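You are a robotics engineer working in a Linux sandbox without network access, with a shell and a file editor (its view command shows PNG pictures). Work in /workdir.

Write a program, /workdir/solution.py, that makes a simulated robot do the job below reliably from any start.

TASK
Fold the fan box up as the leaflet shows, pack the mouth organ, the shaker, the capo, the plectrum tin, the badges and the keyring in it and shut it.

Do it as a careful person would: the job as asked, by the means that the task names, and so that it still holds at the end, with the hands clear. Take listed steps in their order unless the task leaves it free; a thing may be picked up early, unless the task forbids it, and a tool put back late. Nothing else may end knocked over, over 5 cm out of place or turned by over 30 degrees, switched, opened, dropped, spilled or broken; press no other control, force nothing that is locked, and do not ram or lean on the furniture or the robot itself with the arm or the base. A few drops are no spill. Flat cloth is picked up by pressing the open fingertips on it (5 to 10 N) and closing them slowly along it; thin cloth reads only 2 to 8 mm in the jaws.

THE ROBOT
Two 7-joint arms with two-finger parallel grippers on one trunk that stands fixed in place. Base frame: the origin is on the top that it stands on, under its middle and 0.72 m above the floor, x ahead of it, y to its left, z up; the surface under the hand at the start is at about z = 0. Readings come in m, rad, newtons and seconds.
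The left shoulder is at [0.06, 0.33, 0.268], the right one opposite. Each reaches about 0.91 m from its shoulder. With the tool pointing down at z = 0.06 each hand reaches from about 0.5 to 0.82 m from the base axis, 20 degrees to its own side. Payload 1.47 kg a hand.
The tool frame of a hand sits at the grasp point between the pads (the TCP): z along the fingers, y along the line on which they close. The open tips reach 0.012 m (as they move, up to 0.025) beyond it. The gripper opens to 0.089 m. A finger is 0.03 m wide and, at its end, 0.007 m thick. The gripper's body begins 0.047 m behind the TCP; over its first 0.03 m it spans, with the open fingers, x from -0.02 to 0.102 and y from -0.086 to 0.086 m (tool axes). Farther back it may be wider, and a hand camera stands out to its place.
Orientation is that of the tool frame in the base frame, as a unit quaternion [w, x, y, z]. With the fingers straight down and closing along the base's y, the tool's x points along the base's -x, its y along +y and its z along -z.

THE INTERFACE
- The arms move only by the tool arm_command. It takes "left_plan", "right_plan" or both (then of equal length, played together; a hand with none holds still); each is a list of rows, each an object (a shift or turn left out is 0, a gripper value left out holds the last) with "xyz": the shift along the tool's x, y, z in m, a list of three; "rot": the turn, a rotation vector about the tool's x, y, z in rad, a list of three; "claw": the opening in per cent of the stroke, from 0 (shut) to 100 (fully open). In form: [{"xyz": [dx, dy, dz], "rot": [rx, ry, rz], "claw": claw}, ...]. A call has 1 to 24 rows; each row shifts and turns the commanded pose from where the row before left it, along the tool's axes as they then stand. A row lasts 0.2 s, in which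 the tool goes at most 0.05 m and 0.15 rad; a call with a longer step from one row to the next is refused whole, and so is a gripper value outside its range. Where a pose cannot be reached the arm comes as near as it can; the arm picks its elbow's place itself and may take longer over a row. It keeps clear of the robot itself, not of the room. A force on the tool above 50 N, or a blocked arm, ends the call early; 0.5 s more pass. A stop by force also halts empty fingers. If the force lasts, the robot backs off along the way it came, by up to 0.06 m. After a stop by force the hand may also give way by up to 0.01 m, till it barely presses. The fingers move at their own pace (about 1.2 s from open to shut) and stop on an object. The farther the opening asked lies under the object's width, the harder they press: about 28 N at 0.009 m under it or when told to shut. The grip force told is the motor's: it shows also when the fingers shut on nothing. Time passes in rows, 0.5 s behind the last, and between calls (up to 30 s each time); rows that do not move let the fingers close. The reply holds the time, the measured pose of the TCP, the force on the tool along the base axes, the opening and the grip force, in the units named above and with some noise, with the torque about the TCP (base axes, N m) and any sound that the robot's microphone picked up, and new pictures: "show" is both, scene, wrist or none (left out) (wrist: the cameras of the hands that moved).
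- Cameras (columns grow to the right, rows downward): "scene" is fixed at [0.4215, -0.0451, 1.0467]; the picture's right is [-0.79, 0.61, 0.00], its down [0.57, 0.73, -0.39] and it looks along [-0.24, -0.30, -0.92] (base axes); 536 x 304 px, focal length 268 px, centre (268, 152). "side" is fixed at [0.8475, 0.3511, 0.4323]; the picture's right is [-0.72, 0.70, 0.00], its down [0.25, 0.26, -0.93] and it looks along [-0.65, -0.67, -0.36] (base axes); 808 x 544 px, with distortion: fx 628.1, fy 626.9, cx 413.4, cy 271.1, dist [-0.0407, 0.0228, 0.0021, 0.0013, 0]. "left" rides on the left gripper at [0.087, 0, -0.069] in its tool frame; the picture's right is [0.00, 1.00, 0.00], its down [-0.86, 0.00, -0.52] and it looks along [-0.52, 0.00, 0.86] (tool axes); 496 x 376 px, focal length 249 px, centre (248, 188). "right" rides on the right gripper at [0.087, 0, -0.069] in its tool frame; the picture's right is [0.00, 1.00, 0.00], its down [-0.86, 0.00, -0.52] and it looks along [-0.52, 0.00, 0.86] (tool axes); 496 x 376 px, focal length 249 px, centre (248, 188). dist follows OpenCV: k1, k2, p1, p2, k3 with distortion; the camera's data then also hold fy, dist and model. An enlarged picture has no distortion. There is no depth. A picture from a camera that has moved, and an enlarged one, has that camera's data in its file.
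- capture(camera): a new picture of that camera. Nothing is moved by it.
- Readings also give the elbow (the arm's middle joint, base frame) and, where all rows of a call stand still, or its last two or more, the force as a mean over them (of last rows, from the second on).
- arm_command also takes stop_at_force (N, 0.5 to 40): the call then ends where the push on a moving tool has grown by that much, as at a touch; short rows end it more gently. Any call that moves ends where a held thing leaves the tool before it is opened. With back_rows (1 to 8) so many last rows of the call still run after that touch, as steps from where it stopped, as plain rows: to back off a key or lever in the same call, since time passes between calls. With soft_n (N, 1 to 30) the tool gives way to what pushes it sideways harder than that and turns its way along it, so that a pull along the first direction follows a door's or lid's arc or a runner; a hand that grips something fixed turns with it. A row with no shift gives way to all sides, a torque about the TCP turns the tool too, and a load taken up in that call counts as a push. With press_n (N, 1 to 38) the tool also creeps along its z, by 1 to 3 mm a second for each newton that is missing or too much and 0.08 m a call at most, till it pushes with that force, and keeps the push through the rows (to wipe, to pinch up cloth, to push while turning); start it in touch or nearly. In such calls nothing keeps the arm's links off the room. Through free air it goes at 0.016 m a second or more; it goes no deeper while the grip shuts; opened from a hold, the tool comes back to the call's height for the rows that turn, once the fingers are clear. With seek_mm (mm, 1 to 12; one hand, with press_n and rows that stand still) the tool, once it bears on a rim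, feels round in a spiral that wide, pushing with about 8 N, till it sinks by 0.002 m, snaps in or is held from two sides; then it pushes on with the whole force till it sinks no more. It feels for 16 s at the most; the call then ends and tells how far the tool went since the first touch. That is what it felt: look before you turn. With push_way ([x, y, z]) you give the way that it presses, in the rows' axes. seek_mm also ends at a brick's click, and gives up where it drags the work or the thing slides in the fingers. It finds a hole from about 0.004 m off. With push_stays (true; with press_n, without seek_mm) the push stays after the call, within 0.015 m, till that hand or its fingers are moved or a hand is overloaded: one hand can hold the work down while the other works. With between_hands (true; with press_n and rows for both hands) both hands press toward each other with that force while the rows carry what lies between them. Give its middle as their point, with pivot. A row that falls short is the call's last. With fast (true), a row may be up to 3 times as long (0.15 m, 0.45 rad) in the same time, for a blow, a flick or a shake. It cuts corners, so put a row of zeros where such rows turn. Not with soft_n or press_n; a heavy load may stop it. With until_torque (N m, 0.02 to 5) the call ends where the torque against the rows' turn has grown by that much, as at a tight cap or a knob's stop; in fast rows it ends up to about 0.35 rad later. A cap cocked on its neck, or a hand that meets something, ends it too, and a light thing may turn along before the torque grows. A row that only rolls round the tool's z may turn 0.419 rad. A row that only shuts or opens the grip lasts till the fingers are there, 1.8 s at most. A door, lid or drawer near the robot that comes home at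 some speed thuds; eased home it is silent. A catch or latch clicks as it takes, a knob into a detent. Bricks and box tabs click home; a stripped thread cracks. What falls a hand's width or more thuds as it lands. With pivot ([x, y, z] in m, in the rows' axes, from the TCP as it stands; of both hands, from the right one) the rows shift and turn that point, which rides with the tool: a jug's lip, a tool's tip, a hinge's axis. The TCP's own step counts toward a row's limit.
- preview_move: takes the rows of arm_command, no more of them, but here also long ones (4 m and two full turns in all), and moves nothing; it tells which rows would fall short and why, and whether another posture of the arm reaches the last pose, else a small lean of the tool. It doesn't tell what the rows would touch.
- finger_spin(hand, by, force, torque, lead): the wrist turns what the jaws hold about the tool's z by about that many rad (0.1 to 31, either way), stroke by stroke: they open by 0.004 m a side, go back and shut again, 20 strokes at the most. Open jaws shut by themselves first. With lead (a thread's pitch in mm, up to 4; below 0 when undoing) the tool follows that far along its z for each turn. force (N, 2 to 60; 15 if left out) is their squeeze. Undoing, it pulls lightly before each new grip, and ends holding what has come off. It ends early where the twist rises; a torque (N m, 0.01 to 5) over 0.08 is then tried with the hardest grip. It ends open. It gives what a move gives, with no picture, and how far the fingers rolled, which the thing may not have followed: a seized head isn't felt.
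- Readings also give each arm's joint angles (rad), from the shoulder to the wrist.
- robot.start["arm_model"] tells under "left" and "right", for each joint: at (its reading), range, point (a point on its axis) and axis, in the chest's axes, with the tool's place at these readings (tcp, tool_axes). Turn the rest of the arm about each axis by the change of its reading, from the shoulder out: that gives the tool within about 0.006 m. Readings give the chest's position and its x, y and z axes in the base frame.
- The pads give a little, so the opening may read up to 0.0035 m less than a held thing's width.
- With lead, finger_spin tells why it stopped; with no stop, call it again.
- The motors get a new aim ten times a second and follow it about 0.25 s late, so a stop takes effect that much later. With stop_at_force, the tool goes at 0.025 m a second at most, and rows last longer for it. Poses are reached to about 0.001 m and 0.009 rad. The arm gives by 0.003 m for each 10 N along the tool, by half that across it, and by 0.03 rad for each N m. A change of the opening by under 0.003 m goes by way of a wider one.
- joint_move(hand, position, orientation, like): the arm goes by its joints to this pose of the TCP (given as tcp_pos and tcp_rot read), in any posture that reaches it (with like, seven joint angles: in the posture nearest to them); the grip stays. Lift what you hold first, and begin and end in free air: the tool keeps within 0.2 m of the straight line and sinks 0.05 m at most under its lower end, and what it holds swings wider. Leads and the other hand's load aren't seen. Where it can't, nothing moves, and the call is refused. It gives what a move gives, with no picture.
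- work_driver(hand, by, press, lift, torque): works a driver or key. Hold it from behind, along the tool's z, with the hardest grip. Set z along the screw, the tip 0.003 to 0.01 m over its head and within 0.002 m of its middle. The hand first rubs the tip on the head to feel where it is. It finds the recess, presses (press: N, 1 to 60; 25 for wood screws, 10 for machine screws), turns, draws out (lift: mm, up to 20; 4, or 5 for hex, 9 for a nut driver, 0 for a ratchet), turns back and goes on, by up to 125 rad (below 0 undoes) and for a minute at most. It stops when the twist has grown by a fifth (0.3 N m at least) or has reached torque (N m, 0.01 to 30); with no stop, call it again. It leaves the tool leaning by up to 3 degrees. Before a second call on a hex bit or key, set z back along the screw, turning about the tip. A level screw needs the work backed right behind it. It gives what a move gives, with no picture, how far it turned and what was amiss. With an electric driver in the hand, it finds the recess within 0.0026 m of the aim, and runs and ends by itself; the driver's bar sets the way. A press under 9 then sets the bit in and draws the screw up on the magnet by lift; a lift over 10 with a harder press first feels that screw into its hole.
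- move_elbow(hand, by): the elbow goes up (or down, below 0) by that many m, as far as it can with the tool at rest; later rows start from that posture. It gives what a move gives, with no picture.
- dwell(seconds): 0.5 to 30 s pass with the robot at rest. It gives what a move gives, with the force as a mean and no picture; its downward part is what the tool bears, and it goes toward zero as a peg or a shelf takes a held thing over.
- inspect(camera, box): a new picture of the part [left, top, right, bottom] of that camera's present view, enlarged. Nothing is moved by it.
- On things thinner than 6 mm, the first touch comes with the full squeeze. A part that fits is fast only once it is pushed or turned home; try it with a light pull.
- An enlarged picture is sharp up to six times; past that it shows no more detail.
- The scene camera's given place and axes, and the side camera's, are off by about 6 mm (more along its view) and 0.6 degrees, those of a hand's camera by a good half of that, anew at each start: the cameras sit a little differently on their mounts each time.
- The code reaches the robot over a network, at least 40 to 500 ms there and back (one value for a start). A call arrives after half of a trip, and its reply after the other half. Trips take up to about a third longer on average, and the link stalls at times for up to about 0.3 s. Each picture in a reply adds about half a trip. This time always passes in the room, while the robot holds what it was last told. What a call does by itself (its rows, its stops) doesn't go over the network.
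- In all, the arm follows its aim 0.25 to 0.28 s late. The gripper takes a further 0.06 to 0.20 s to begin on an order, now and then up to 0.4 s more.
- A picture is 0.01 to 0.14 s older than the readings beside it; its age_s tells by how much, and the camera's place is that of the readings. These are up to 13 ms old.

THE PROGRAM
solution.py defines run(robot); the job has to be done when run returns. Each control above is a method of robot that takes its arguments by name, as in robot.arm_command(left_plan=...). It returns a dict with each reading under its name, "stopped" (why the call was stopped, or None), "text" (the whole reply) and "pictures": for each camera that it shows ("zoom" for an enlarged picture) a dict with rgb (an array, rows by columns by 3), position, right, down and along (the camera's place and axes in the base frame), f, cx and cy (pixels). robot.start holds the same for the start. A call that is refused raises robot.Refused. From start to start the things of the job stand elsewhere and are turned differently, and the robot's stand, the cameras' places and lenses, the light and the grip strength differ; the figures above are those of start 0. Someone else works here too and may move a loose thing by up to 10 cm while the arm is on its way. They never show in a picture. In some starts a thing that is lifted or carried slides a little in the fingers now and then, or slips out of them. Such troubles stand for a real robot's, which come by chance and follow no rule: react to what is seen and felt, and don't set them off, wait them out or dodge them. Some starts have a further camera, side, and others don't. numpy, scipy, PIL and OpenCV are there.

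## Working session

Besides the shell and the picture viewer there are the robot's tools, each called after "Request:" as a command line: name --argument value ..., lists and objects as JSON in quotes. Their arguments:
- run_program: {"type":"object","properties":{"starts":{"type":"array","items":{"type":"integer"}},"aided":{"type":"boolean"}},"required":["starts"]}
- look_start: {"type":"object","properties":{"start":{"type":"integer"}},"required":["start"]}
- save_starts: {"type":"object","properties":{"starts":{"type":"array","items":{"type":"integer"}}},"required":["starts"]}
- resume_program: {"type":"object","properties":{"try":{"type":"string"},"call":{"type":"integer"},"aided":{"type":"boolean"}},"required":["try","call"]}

Start 0 reads:
time: 0.0
left_tcp_pos: [0.3887, -0.0487, 0.3164]
left_tcp_rot: [0.0, 0.0, 1.0, 0.0]
left_wrist_force: [0.4, -0.7, -0.3]
left_ft_torque: [-0.01, -0.01, 0.01]
left_opening: 0.0887
left_finger_force: 0.0
left_joint angles: [0.766, 0.075, 0.093, 1.7, -0.007, 1.368, -2.281]
left_elbow: [0.1085, 0.277, 0.5551]
right_tcp_pos: [0.0684, -0.7305, 0.3435]
right_tcp_rot: [0.0, 0.0, 1.0, 0.0]
right_wrist_force: [0.3, -0.4, 0.5]
right_ft_torque: [0.0, 0.0, -0.01]
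right_opening: 0.0888
right_finger_force: 0.1
right_joint angles: [-1.531, -0.264, -0.016, 1.984, -0.003, 1.421, 1.595]
right_elbow: [0.0597, -0.3043, 0.5662]
chest position: [0.0001, 0.0001, 0.2683]
chest axes: [[1.0, 0.0, 0.0], [0.0, 1.0, 0.0], [0.0, 0.0, 1.0]]
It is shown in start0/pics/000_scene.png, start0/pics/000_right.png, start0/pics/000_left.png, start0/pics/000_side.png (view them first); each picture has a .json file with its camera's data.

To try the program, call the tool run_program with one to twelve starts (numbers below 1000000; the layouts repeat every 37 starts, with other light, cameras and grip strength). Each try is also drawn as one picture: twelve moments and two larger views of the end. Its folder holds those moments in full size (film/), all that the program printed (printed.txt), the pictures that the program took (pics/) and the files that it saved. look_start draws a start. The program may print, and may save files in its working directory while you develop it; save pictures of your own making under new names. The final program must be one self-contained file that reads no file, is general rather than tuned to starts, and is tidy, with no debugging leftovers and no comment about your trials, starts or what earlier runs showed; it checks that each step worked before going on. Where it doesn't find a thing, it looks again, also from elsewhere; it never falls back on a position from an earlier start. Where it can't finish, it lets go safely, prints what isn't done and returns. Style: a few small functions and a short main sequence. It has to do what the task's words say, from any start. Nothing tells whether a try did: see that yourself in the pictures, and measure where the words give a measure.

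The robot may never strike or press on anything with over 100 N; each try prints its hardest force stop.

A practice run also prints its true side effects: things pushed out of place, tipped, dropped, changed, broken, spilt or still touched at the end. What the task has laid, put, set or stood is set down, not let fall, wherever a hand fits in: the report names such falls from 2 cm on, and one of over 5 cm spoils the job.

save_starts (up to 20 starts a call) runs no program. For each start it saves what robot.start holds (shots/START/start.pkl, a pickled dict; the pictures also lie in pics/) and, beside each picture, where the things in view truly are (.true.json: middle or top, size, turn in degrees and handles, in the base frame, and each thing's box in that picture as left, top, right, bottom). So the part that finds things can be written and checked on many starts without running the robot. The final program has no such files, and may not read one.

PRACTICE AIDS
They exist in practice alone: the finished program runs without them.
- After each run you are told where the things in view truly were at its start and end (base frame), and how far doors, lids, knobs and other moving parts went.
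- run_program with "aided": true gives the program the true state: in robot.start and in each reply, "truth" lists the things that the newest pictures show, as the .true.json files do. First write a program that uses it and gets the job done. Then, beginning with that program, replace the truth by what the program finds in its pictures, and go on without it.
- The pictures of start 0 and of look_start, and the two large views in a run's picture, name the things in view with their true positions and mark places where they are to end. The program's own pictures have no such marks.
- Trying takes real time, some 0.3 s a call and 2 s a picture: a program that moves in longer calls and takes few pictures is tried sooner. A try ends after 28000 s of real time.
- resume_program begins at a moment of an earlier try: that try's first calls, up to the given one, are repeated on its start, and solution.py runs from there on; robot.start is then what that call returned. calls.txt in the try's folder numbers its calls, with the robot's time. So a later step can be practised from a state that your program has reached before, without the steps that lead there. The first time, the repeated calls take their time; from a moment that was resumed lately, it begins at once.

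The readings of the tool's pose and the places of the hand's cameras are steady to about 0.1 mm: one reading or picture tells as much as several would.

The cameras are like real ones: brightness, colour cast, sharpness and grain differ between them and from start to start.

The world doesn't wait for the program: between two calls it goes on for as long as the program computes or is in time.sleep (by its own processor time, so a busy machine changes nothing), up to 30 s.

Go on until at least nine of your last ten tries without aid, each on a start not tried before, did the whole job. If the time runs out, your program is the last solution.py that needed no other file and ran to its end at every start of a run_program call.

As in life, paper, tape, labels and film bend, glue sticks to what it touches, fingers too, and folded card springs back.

```bash
cd /workdir; ls -laR . | head -60; for f in start0/pics/*.json; do echo $f; cat $f; echo; done; nproc; free -g; python3 -V
```

```text
.:
total 16
drwxr-xr-x  4 agent agent 4096 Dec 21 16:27 .
drwxr-xr-x 22 root  root  4096 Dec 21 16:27 ..
drwxr-xr-x  2 agent agent 4096 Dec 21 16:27 pics
drwxr-xr-x  3 agent agent 4096 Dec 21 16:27 start0

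./pics:
total 8
drwxr-xr-x 2 agent agent 4096 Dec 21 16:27 .
drwxr-xr-x 4 agent agent 4096 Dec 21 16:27 ..

./start0:
total 12
drwxr-xr-x 3 agent agent 4096 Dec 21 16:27 .
drwxr-xr-x 4 agent agent 4096 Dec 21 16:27 ..
drwxr-xr-x 2 agent agent 4096 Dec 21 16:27 pics

./start0/pics:
total 1356
drwxr-xr-x 2 agent agent   4096 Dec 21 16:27 .
drwxr-xr-x 3 agent agent   4096 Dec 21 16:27 ..
-rw-r--r-- 1 agent agent    197 Jan  1  1970 000_left.json
-rw-r--r-- 1 agent agent 220129 Jan  1  1970 000_left.png
-rw-r--r-- 1 agent agent    196 Jan  1  1970 000_right.json
-rw-r--r-- 1 agent agent 250863 Jan  1  1970 000_right.png
-rw-r--r-- 1 agent agent    198 Jan  1  1970 000_scene.json
-rw-r--r-- 1 agent agent 266080 Jan  1  1970 000_scene.png
-rw-r--r-- 1 agent agent    272 Jan  1  1970 000_side.json
-rw-r--r-- 1 agent agent 620137 Jan  1  1970 000_side.png
start0/pics/000_left.json
{"position": [0.3018, -0.0476, 0.3858], "right": [0.0012, 1.0, -0.0004], "down": [0.8567, -0.0009, 0.5158], "along": [0.5158, -0.001, -0.8567], "f": 249.4, "cx": 248.0, "cy": 188.0, "age_s": 0.047}
start0/pics/000_right.json
{"position": [-0.0179, -0.73, 0.413], "right": [0.0014, 1.0, -0.0005], "down": [0.8568, -0.0009, 0.5156], "along": [0.5156, -0.0012, -0.8568], "f": 249.4, "cx": 248.0, "cy": 188.0, "age_s": 0.044}
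start0/pics/000_scene.json
{"position": [0.4215, -0.0451, 1.0467], "right": [-0.7893, 0.614, 0.0], "down": [0.5665, 0.7282, -0.3856], "along": [-0.2368, -0.3044, -0.9227], "f": 268.1, "cx": 268.0, "cy": 152.0, "age_s": 0.026}
start0/pics/000_side.json
{"position": [0.8475, 0.3511, 0.4323], "right": [-0.718, 0.696, 0.0], "down": [0.2488, 0.2567, -0.9339], "along": [-0.65, -0.6706, -0.3575], "f": 628.1, "cx": 413.4, "cy": 271.1, "fy": 626.9, "dist": [-0.0407, 0.0228, 0.0021, 0.0013, 0], "model": "radial", "age_s": 0.035}
2
               total        used        free      shared  buff/cache   available
Mem:               3           0           3           0           0           3
Swap:              0           0           0
Python 3.13.15
```

View /workdir/start0/pics/000_scene.png

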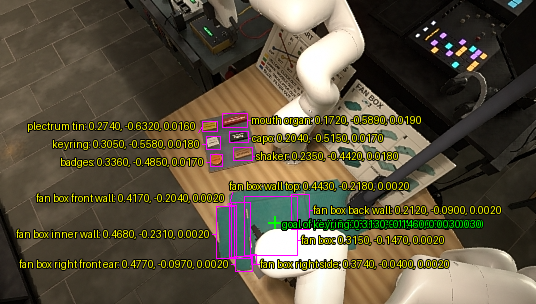

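View /workdir/start0/pics/000_side.png

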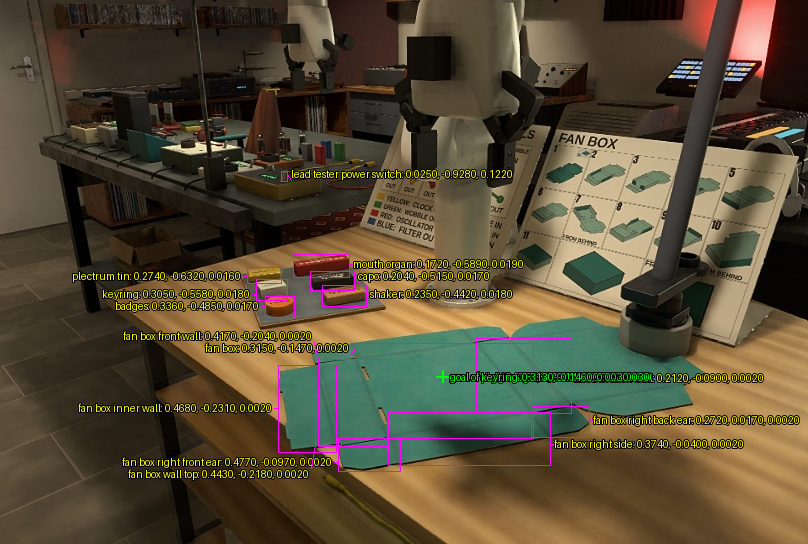

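View /workdir/start0/pics/000_left.png

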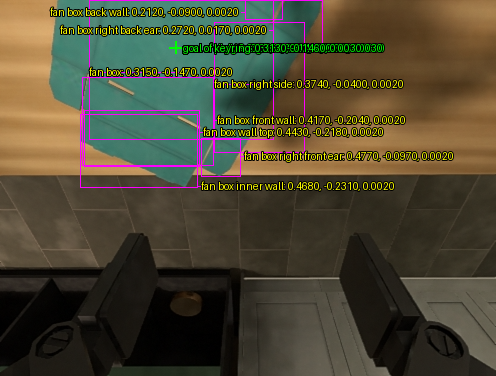

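View /workdir/start0/pics/000_right.png

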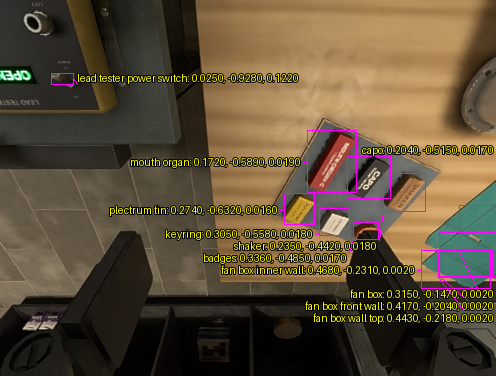

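Request:
save_starts --starts '[0,1,2,3,4,5,6,7,8,9,10,11,12,13,14,15,16,17,18,19]'

```text
shots/0: start.pkl, pics/000_scene.true.json, pics/000_right.true.json, pics/000_left.true.json, pics/000_side.true.json
shots/1: start.pkl, pics/000_scene.true.json, pics/000_right.true.json, pics/000_left.true.json, pics/000_side.true.json
shots/2: start.pkl, pics/000_scene.true.json, pics/000_right.true.json, pics/000_left.true.json, pics/000_side.true.json
shots/3: start.pkl, pics/000_scene.true.json, pics/000_right.true.json, pics/000_left.true.json, pics/000_side.true.json
shots/4: start.pkl, pics/000_scene.true.json, pics/000_right.true.json, pics/000_left.true.json, pics/000_side.true.json
shots/5: start.pkl, pics/000_scene.true.json, pics/000_right.true.json, pics/000_left.true.json, pics/000_side.true.json
shots/6: start.pkl, pics/000_scene.true.json, pics/000_right.true.json, pics/000_left.true.json, pics/000_side.true.json
shots/7: start.pkl, pics/000_scene.true.json, pics/000_right.true.json, pics/000_left.true.json, pics/000_side.true.json
shots/8: start.pkl, pics/000_scene.true.json, pics/000_right.true.json, pics/000_left.true.json, pics/000_side.true.json
shots/9: start.pkl, pics/000_scene.true.json, pics/000_right.true.json, pics/000_left.true.json, pics/000_side.true.json
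shots/10: start.pkl, pics/000_scene.true.json, pics/000_right.true.json, pics/000_left.true.json, pics/000_side.true.json
shots/11: start.pkl, pics/000_scene.true.json, pics/000_right.true.json, pics/000_left.true.json, pics/000_side.true.json
shots/12: start.pkl, pics/000_scene.true.json, pics/000_right.true.json, pics/000_left.true.json, pics/000_side.true.json
shots/13: start.pkl, pics/000_scene.true.json, pics/000_right.true.json, pics/000_left.true.json, pics/000_side.true.json
shots/14: start.pkl, pics/000_scene.true.json, pics/000_right.true.json, pics/000_left.true.json, pics/000_side.true.json
shots/15: start.pkl, pics/000_scene.true.json, pics/000_right.true.json, pics/000_left.true.json, pics/000_side.true.json
shots/16: start.pkl, pics/000_scene.true.json, pics/000_right.true.json, pics/000_left.true.json, pics/000_side.true.json
shots/17: start.pkl, pics/000_scene.true.json, pics/000_right.true.json, pics/000_left.true.json, pics/000_side.true.json
shots/18: start.pkl, pics/000_scene.true.json, pics/000_right.true.json, pics/000_left.true.json, pics/000_side.true.json
shots/19: start.pkl, pics/000_scene.true.json, pics/000_right.true.json, pics/000_left.true.json, pics/000_side.true.json
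```

```bash
cd /workdir; cat > solution.py <<'EOF'
import numpy as np
from PIL import Image
def run(robot):
    s = robot.start
    for k, v in s.items():
        if k != 'pictures':
            print(k, v)
    for i, (cam, box) in enumerate([('side', [520,120,800,350]), ('side', [530,130,660,230]), ('side', [640,140,780,250]), ('side', [520,200,660,310]),('side', [630,220,770,340]),('scene',[320,60,450,190])]):
        r = robot.inspect(camera=cam, box=box)
        print(r['text'])
        Image.fromarray(r['pictures']['zoom']['rgb']).save(f'z{i}.png')
EOF
```

```text
(no output)
```

Request:
run_program --starts '[0]' --aided true

```text
start 0: the program ran to its end; ended at 4 s after 6 calls; force stops 0; side effects: none; picture: runs/002_start0/film.png
truly, at the start (base frame, m): fan box middle [0.315, -0.147, 0.002], turned 61.0 degrees; mouth organ middle [0.172, -0.589, 0.019], turned -21.0 degrees; fan box inside top [0.313, -0.146, 0.003], turned 61.0 degrees; shaker middle [0.235, -0.442, 0.018], turned -20.0 degrees; capo middle [0.204, -0.515, 0.017], turned -25.0 degrees; plectrum tin middle [0.274, -0.632, 0.016], turned -26.0 degrees; badges middle [0.336, -0.485, 0.017], turned -23.0 degrees; keyring middle [0.305, -0.558, 0.018], turned -19.0 degrees; lead tester power switch middle [0.025, -0.928, 0.122], turned to -0.0 degrees (shut 0.0, open 50.0); fan box right side middle [0.374, -0.04, 0.002], turned to 0.0 degrees (shut 90.0, open 0.0); fan box right front ear middle [0.477, -0.097, 0.002], turned to -0.0 degrees (shut 90.0, open 0.0); fan box right back ear middle [0.272, 0.017, 0.002], turned to 0.0 degrees (shut 90.0, open 0.0); fan box front wall middle [0.417, -0.204, 0.002], turned to -0.0 degrees (shut 90.0, open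 0.0); fan box wall top middle [0.443, -0.218, 0.002], turned to -0.0 degrees (shut 90.0, open 0.0); fan box back wall middle [0.212, -0.09, 0.002], turned to -0.0 degrees (shut 90.0, open 0.0); fan box inner wall middle [0.468, -0.231, 0.002], turned to 0.0 degrees (shut 90.0, open 0.0)
truly, at the end (base frame, m): fan box middle [0.315, -0.147, 0.002], turned 61.0 degrees; mouth organ middle [0.172, -0.589, 0.019], turned -21.0 degrees; fan box inside top [0.313, -0.146, 0.003], turned 61.0 degrees; shaker middle [0.235, -0.442, 0.018], turned -20.0 degrees; capo middle [0.204, -0.515, 0.017], turned -25.0 degrees; plectrum tin middle [0.274, -0.632, 0.016], turned -26.0 degrees; badges middle [0.336, -0.485, 0.017], turned -23.0 degrees; keyring middle [0.305, -0.558, 0.018], turned -19.0 degrees; lead tester power switch middle [0.025, -0.928, 0.122], turned to -0.0 degrees (shut 0.0, open 50.0); fan box right side middle [0.374, -0.04, 0.002], turned to 0.0 degrees (shut 90.0, open 0.0); fan box right front ear middle [0.477, -0.097, 0.002], turned to -0.0 degrees (shut 90.0, open 0.0); fan box right back ear middle [0.272, 0.017, 0.002], turned to 0.0 degrees (shut 90.0, open 0.0); fan box front wall middle [0.417, -0.204, 0.002], turned to -0.0 degrees (shut 90.0, open 0.0); fan box wall top middle [0.443, -0.218, 0.002], turned to -0.0 degrees (shut 90.0, open 0.0); fan box back wall middle [0.212, -0.09, 0.002], turned to -0.0 degrees (shut 90.0, open 0.0); fan box inner wall middle [0.468, -0.231, 0.002], turned to 0.0 degrees (shut 90.0, open 0.0)
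truly, parts that move: lead tester power switch turns from 0 (shut) to 50 (open) degrees: -0 at the start, -0 to -0 on the way, -0 at the end; fan box right side turns from 90 (shut) to 0 (open) degrees: 0 at the start, 0 to 0 on the way, 0 at the end; fan box right front ear turns from 90 (shut) to 0 (open) degrees: -0 at the start, -0 to -0 on the way, -0 at the end; fan box right back ear turns from 90 (shut) to 0 (open) degrees: 0 at the start, 0 to 0 on the way, 0 at the end; fan box front wall turns from 90 (shut) to 0 (open) degrees: -0 at the start, -0 to -0 on the way, -0 at the end; fan box wall top turns from 90 (shut) to 0 (open) degrees: -0 at the start, -0 to -0 on the way, -0 at the end; fan box back wall turns from 90 (shut) to 0 (open) degrees: -0 at the start, -0 to -0 on the way, -0 at the end; fan box inner wall turns from 90 (shut) to 0 (open) degrees: 0 at the start, 0 to 0 on the way, 0 at the end
es': 'turns', 'axis': [-0.48, -0.87, 0.0], 'pivot': [0.395, -0.191, 0.002], 'now': -0.0, 'shut_open': [90.0, 0.0]}, {'name': 'fan box wall top', 'centre': [0.443, -0.218, 0.002], 'moves': 'turns', 'axis': [-0.48, -0.87, 0.0], 'pivot': [0.44, -0.216, 0.002], 'now': -0.0, 'shut_open': [90.0, 0.0]}, {'name': 'fan box back wall', 'centre': [0.212, -0.09, 0.002], 'moves': 'turns', 'axis': [0.48, 0.87, 0.0], 'pivot': [0.235, -0.102, 0.002], 'now': -0.0, 'shut_open': [90.0, 0.0]}, {'name': 'fan box inner wall', 'centre': [0.468, -0.231, 0.002], 'handles': [[0.483, -0.24, 0.002]], 'moves': 'turns', 'axis': [-0.48, -0.87, 0.0], 'pivot': [0.446, -0.219, 0.002], 'now': 0.0, 'shut_open': [90.0, 0.0]}]
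arm_model {'left': {'at': [0.7669, 0.0747, 0.0932, 1.6996, -0.00698, 1.36764, -2.28045], 'range': [[-3.05433, 3.05433], [-2.02458, 2.05949], [-3.05433, 3.05433], [-0.05236, 3.15905], [-3.05433, 3.05433], [-1.65806, 3.10669], [-3.05433, 3.05433]], 'point': [[0.06, 0.33, 0.0], [0.06, 0.33, 0.0], [0.0757, 0.3148, 0.2922], [0.1099, 0.2751, 0.2883], [0.3391, 0.0092, 0.2951], [0.3391, 0.0092, 0.2951], [0.3886, -0.0485, 0.1981]], 'axis': [[0.0, 0.0, -1.0], [0.6939, 0.7201, 0.0], [-0.0537, 0.0518, -0.9972], [0.7577, 0.6526, -0.0069], [-0.6381, 0.743, 0.2017], [0.7586, 0.6515, 0.0], [0.0, 0.0, 1.0]], 'slides': [False, False, False, False, False, False, False], 'tcp': [0.3886, -0.0485, 0.0483], 'tool_axes': [[-1.0, 0.0, 0.0], [0.0, 1.0, 0.0], [0.0, 0.0, -1.0]]}, 'right': {'at': [-1.531, -0.26389, -0.01641, 1.98392, -0.00436, 1.42157, 1.59541], 'range': [[-3.05433, 3.05433], [-2.02458, 2.05949], [-3.05433, 3.05433], [-0.05236, 3.15905], [-3.05433, 3.05433], [-1.65806, 3.10669], [-3.05433, 3.05433]], 'point': [[0.06, -0.33, 0.0], [0.06, -0.33, 0.0], [0.057, -0.2536, 0.2829], [0.0581, -0.3043, 0.2966], [0.0664, -0.6544, 0.3223], [0.0664, -0.6544, 0.3223], [0.0683, -0.7304, 0.2253]], 'axis': [[0.0, 0.0, 1.0], [0.9992, 0.0398, 0.0], [-0.0104, 0.2606, 0.9654], [0.9997, 0.0241, 0.0043], [0.0244, -0.9886, -0.1487], [0.9997, 0.0247, 0.0], [0.0, 0.0, -1.0]], 'slides': [False, False, False, False, False, False, False], 'tcp': [0.0683, -0.7304, 0.0755], 'tool_axes': [[-1.0, 0.0, 0.0], [0.0, 1.0, 0.0], [0.0, 0.0, -1.0]]}}
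2.34 times; it has an f, cx and cy of its own
5.37 times; it has an f, cx and cy of its own
4.86 times; it has an f, cx and cy of its own
4.92 times; it has an f, cx and cy of its own
4.49 times; it has an f, cx and cy of its own
2.34 times; it has an f, cx and cy of its own
```

```bash
cd /workdir; ls -R runs | head -50; cat runs/002_start0/printed.txt | cut -c1-6000
```

```text
runs:
002_start0

runs/002_start0:
calls.txt
film
film.png
pics
printed.txt
solution.py
z0.png
z1.png
z2.png
z3.png
z4.png
z5.png

runs/002_start0/film:
00_0s.png
01_0s.png
02_0s.png
03_0s.png
04_0s.png
05_0s.png
06_4s.png
07_4s.png
08_4s.png
09_4s.png
10_4s.png
11_4s.png

runs/002_start0/pics:
000_left.json
000_left.png
000_right.json
000_right.png
000_scene.json
000_scene.png
000_side.json
000_side.png
001_zoom.json
001_zoom.png
002_zoom.json
002_zoom.png
003_zoom.json
003_zoom.png
004_zoom.json
004_zoom.png
005_zoom.json
005_zoom.png
stopped None
text time: 0.0
left_tcp_pos: [0.3887, -0.0487, 0.3164]
left_tcp_rot: [0.0, 0.0, 1.0, 0.0]
left_wrist_force: [0.4, -0.7, -0.3]
left_ft_torque: [-0.01, -0.01, 0.01]
left_opening: 0.0887
left_finger_force: 0.0
left_joint angles: [0.766, 0.075, 0.093, 1.7, -0.007, 1.368, -2.281]
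left_elbow: [0.1085, 0.277, 0.5551]
right_tcp_pos: [0.0684, -0.7305, 0.3435]
right_tcp_rot: [0.0, 0.0, 1.0, 0.0]
right_wrist_force: [0.3, -0.4, 0.5]
right_ft_torque: [0.0, 0.0, -0.01]
right_opening: 0.0888
right_finger_force: 0.1
right_joint angles: [-1.531, -0.264, -0.016, 1.984, -0.003, 1.421, 1.595]
right_elbow: [0.0597, -0.3043, 0.5662]
chest position: [0.0001, 0.0001, 0.2683]
chest axes: [[1.0, 0.0, 0.0], [0.0, 1.0, 0.0], [0.0, 0.0, 1.0]]
time 0.0
left_tcp_pos [0.3887, -0.0487, 0.3164]
left_tcp_rot [0.0, 0.0, 1.0, 0.0]
left_wrist_force [0.4, -0.7, -0.3]
left_ft_torque [-0.01, -0.01, 0.01]
left_opening 0.0887
left_finger_force 0.0
left_joint angles [0.766, 0.075, 0.093, 1.7, -0.007, 1.368, -2.281]
left_elbow [0.1085, 0.277, 0.5551]
right_tcp_pos [0.0684, -0.7305, 0.3435]
right_tcp_rot [0.0, 0.0, 1.0, 0.0]
right_wrist_force [0.3, -0.4, 0.5]
right_ft_torque [0.0, 0.0, -0.01]
right_opening 0.0888
right_finger_force 0.1
right_joint angles [-1.531, -0.264, -0.016, 1.984, -0.003, 1.421, 1.595]
right_elbow [0.0597, -0.3043, 0.5662]
chest position [0.0001, 0.0001, 0.2683]
chest axes [[1.0, 0.0, 0.0], [0.0, 1.0, 0.0], [0.0, 0.0, 1.0]]
truth [{'name': 'fan box', 'centre': [0.315, -0.147, 0.002], 'size': [0.193, 0.183, 0.003], 'yaw': 61.0, 'tilt': 0, 'foot_top_z': [0.0, 0.003]}, {'name': 'mouth organ', 'centre': [0.172, -0.589, 0.019], 'size': [0.104, 0.03, 0.022], 'yaw': -21.0, 'tilt': 0, 'foot_top_z': [0.008, 0.03]}, {'name': 'fan box inside', 'top': [0.313, -0.146, 0.003], 'size': [0.166, 0.146], 'yaw': 61.0}, {'name': 'shaker', 'centre': [0.235, -0.442, 0.018], 'size': [0.07, 0.034, 0.02], 'yaw': -20.0, 'tilt': 0, 'foot_top_z': [0.008, 0.028]}, {'name': 'capo', 'centre': [0.204, -0.515, 0.017], 'size': [0.074, 0.032, 0.017], 'yaw': -25.0, 'tilt': 0, 'foot_top_z': [0.008, 0.025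]}, {'name': 'plectrum tin', 'centre': [0.274, -0.632, 0.016], 'size': [0.06, 0.035, 0.016], 'yaw': -26.0, 'tilt': 0, 'foot_top_z': [0.008, 0.024]}, {'name': 'badges', 'centre': [0.336, -0.485, 0.017], 'size': [0.048, 0.048, 0.018], 'yaw': -23.0, 'tilt': 0, 'foot_top_z': [0.008, 0.026]}, {'name': 'keyring', 'centre': [0.305, -0.558, 0.018], 'size': [0.046, 0.038, 0.019], 'yaw': -19.0, 'tilt': 0, 'foot_top_z': [0.008, 0.027]}, {'name': 'lead tester power switch', 'centre': [0.025, -0.928, 0.122], 'handles': [[0.022, -0.928, 0.127]], 'moves': 'turns', 'axis': [0.0, 1.0, 0.0], 'pivot': [0.03, -0.928, 0.11], 'now': -0.0, 'shut_open': [0.0, 50.0]}, {'name': 'fan box right side', 'centre': [0.374, -0.04, 0.002], 'moves': 'turns', 'axis': [0.87, -0.48, 0.0], 'pivot': [0.362, -0.062, 0.002], 'now': 0.0, 'shut_open': [90.0, 0.0]}, {'name': 'fan box right front ear', 'centre': [0.477, -0.097, 0.002], 'handles': [[0.495, -0.112, 0.002]], 'moves': 'turns', 'axis': [-0.48, -0.87, 0.0], 'pivot': [0.452, -0.082, 0.002], 'now': -0.0, 'shut_open': [90.0, 0.0]}, {'name': 'fan box right back ear', 'centre': [0.272, 0.017, 0.002], 'handles': [[0.251, 0.024, 0.002]], 'moves': 'turns', 'axis': [0.48, 0.87, 0.0], 'pivot': [0.297, 0.003, 0.002], 'now': 0.0, 'shut_open': [90.0, 0.0]}, {'name': 'fan box front wall', 'centre': [0.417, -0.204, 0.002], 'moves': 'turns', 'axis': [-0.48, -0.87, 0.0], 'pivot': [0.395, -0.191, 0.002], 'now': -0.0, 'shut_open': [90.0, 0.0]}, {'name': 'fan box wall top', 'centre': [0.443, -0.218, 0.002], 'moves': 'turns', 'axis': [-0.48, -0.87, 0.0], 'pivot': [0.44, -0.216, 0.002], 'now': -0.0, 'shut_open': [90.0, 0.0]}, {'name': 'fan box back wall', 'centre': [0.212, -0.09, 0.002], 'moves': 'turns', 'axis': [0.48, 0.87, 0.0], 'pivot': [0.235, -0.102, 0.002], 'now': -0.0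, 'shut_open': [90.0, 0.0]}, {'name': 'fan box inner wall', 'centre': [0.468, -0.231, 0.002], 'handles': [[0.483, -0.24, 0.002]], 'moves': 'turns', 'axis': [-0.48, -0.87, 0.0], 'pivot': [0.446, -0.219, 0.002], 'now': 0.0, 'shut_open': [90.0, 0.0]}]
arm_model {'left': {'at': [0.7669, 0.0747, 0.0932, 1.6996, -0.00698, 1.36764, -2.28045], 'range': [[-3.05433, 3.05433], [-2.02458, 2.05949], [-3.05433, 3.05433], [-0.05236, 3.15905], [-3.05433, 3.05433], [-1.65806, 3.10669], [-3.05433, 3.05433]], 'point': [[0.06, 0.33, 0.0], [0.06, 0.33, 0.0], [0.0757, 0.3148, 0.2922], [0.1099, 0.2751, 0.2883], [0.3391, 0.0092, 0.2951], [0.3391, 0.0092, 0.2951], [0.3886, -0.0485, 0.1981]], 'axis': [[0.0, 0.0, -1.0], [0.6939, 0.7201, 0.0], [-0.0537, 0.0518, -0.9972], [0.7577, 0.6526, -0.0069], [-0.6381, 0.743, 0.2017], [0.7586, 0.6515, 0.0], [0.0, 0.0, 1.0]], 'slides': [False, False, False, False, False, False, False], 'tcp': [0.3886, -0.0485, 0.0483], 'tool_axes': [[-1.0, 0.0, 0.0], [0.0, 1.0, 0.0], [0.0, 0.0, -1.0]]}, 'right': {'at': [-1.531, -0.26389, -0.01641, 1.98392, -0.00436, 1.42157, 1.59541], 'range': [[-3.05433, 3.05433], [-2.02458, 2.05949], [-3.05433, 3.05433], [-0.05236, 3.15905], [-3.05433, 3.05433], [-1.65806, 3.10669], [-3.05433, 3.05433]], 'point': [[0.06, -0.33, 0.0], [0.06, -0.33, 0.0], [0.057, -0.2536, 0.2829], [0.0581, -0.3043, 0.2966], [0.0664, -0.6544, 0.3223], [0.0664, -0.6544, 0.3223], [0.0683, -0.7304, 0.2253]], 'axis': [[0.0, 0.0, 1.0], [0.9992, 0.0398, 0.0], [-0.0104, 0.2606, 0.9654], [0.9997, 0.0241, 0.0043], [0.0244, -0.9886, -0.1487], [0.9997, 0.0247, 0.0], [0.0, 0.0, -1.0]], 'slides': [False, False, False, False, False, False, False], 'tcp': [0.0683, -0.7304, 0.0755], 'tool_axes': [[-1.0, 0.0, 0.0], [0.0, 1.0, 0.0], [0.0, 0.0, -1.0]]}}
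2.34 times; it has an f, cx and cy of its own
5.37 times; it has an f, cx and cy of its own
4.86 times; it has an f, cx and cy of its own
4.92 times; it has an f, cx and cy of its own
4.49 times; it has an f, cx and cy of its own
2.34 times; it has an f, cx and cy of its own
```

View /workdir/runs/002_start0/z0.png

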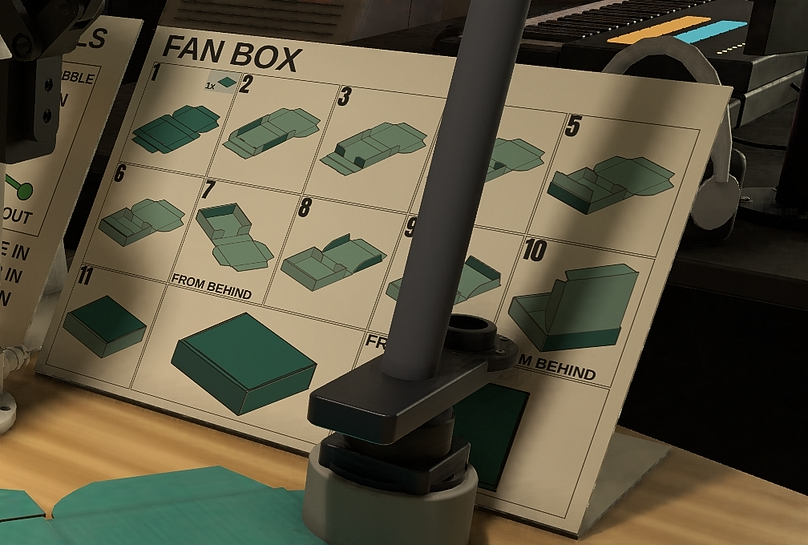

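View /workdir/runs/002_start0/z1.png

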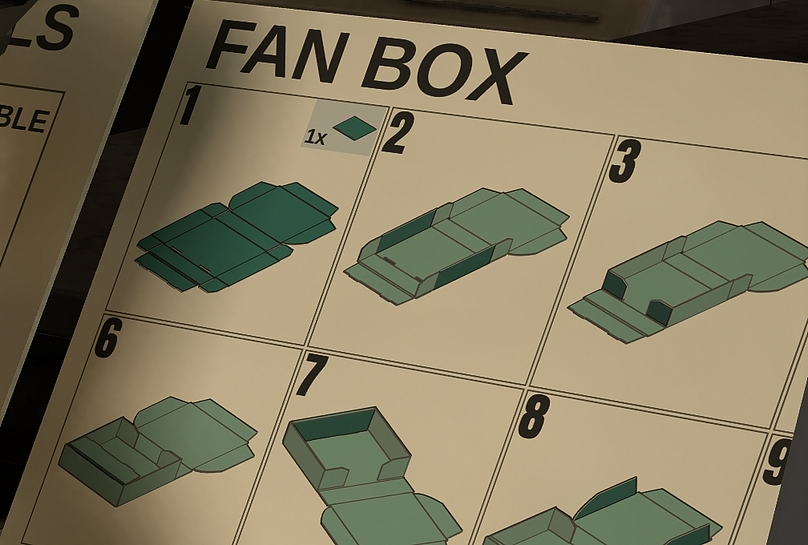

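View /workdir/runs/002_start0/film.png

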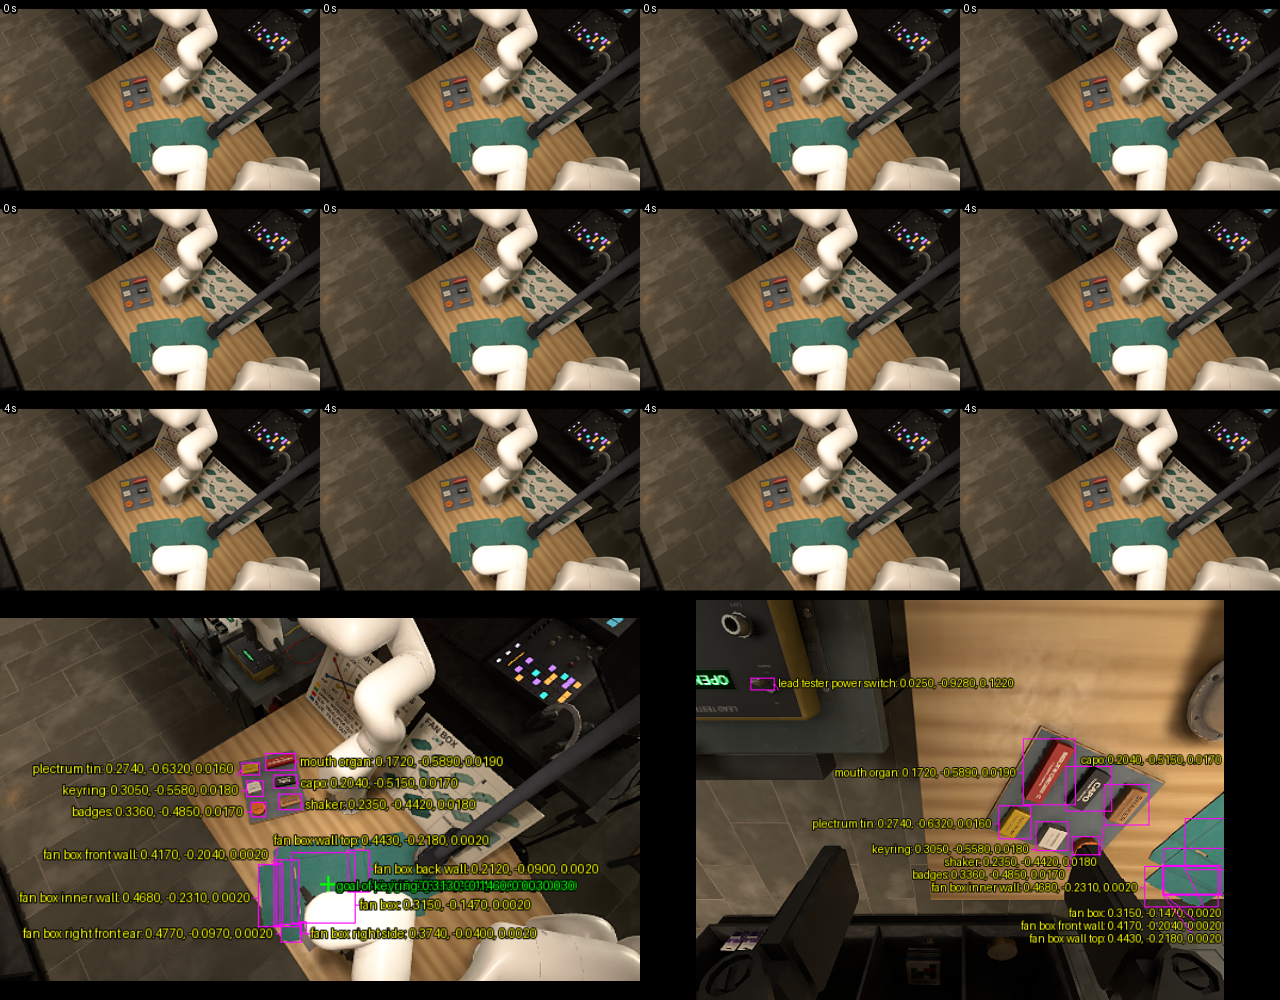

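```bash
cd /workdir; cat > montage.py <<'EOF'
import sys
from PIL import Image, ImageDraw
def montage(paths, out, cols=4, w=480, labels=None):
    ims=[Image.open(p).convert('RGB') for p in paths]
    ims=[im.resize((w,int(im.height*w/im.width)), Image.LANCZOS) for im in ims]
    h=max(i.height for i in ims)
    rows=(len(ims)+cols-1)//cols
    M=Image.new('RGB',(cols*w,rows*h))
    d=ImageDraw.Draw(M)
    for k,im in enumerate(ims):
        M.paste(im,((k%cols)*w,(k//cols)*h))
        d.text(((k%cols)*w+3,(k//cols)*h+3),labels[k] if labels else paths[k][-32:],fill=(255,255,0))
    M.save(out)
if __name__=='__main__':
    montage(sys.argv[4:],sys.argv[1],int(sys.argv[2]),int(sys.argv[3]))
EOF
ls shots/1/pics; python3 montage.py pics/m_scene.png 4 480 $(for i in $(seq 0 19); do echo shots/$i/pics/000_scene.png; done)
```

```text
000_left.json
000_left.png
000_left.true.json
000_right.json
000_right.png
000_right.true.json
000_scene.json
000_scene.png
000_scene.true.json
000_side.json
000_side.png
000_side.true.json
```

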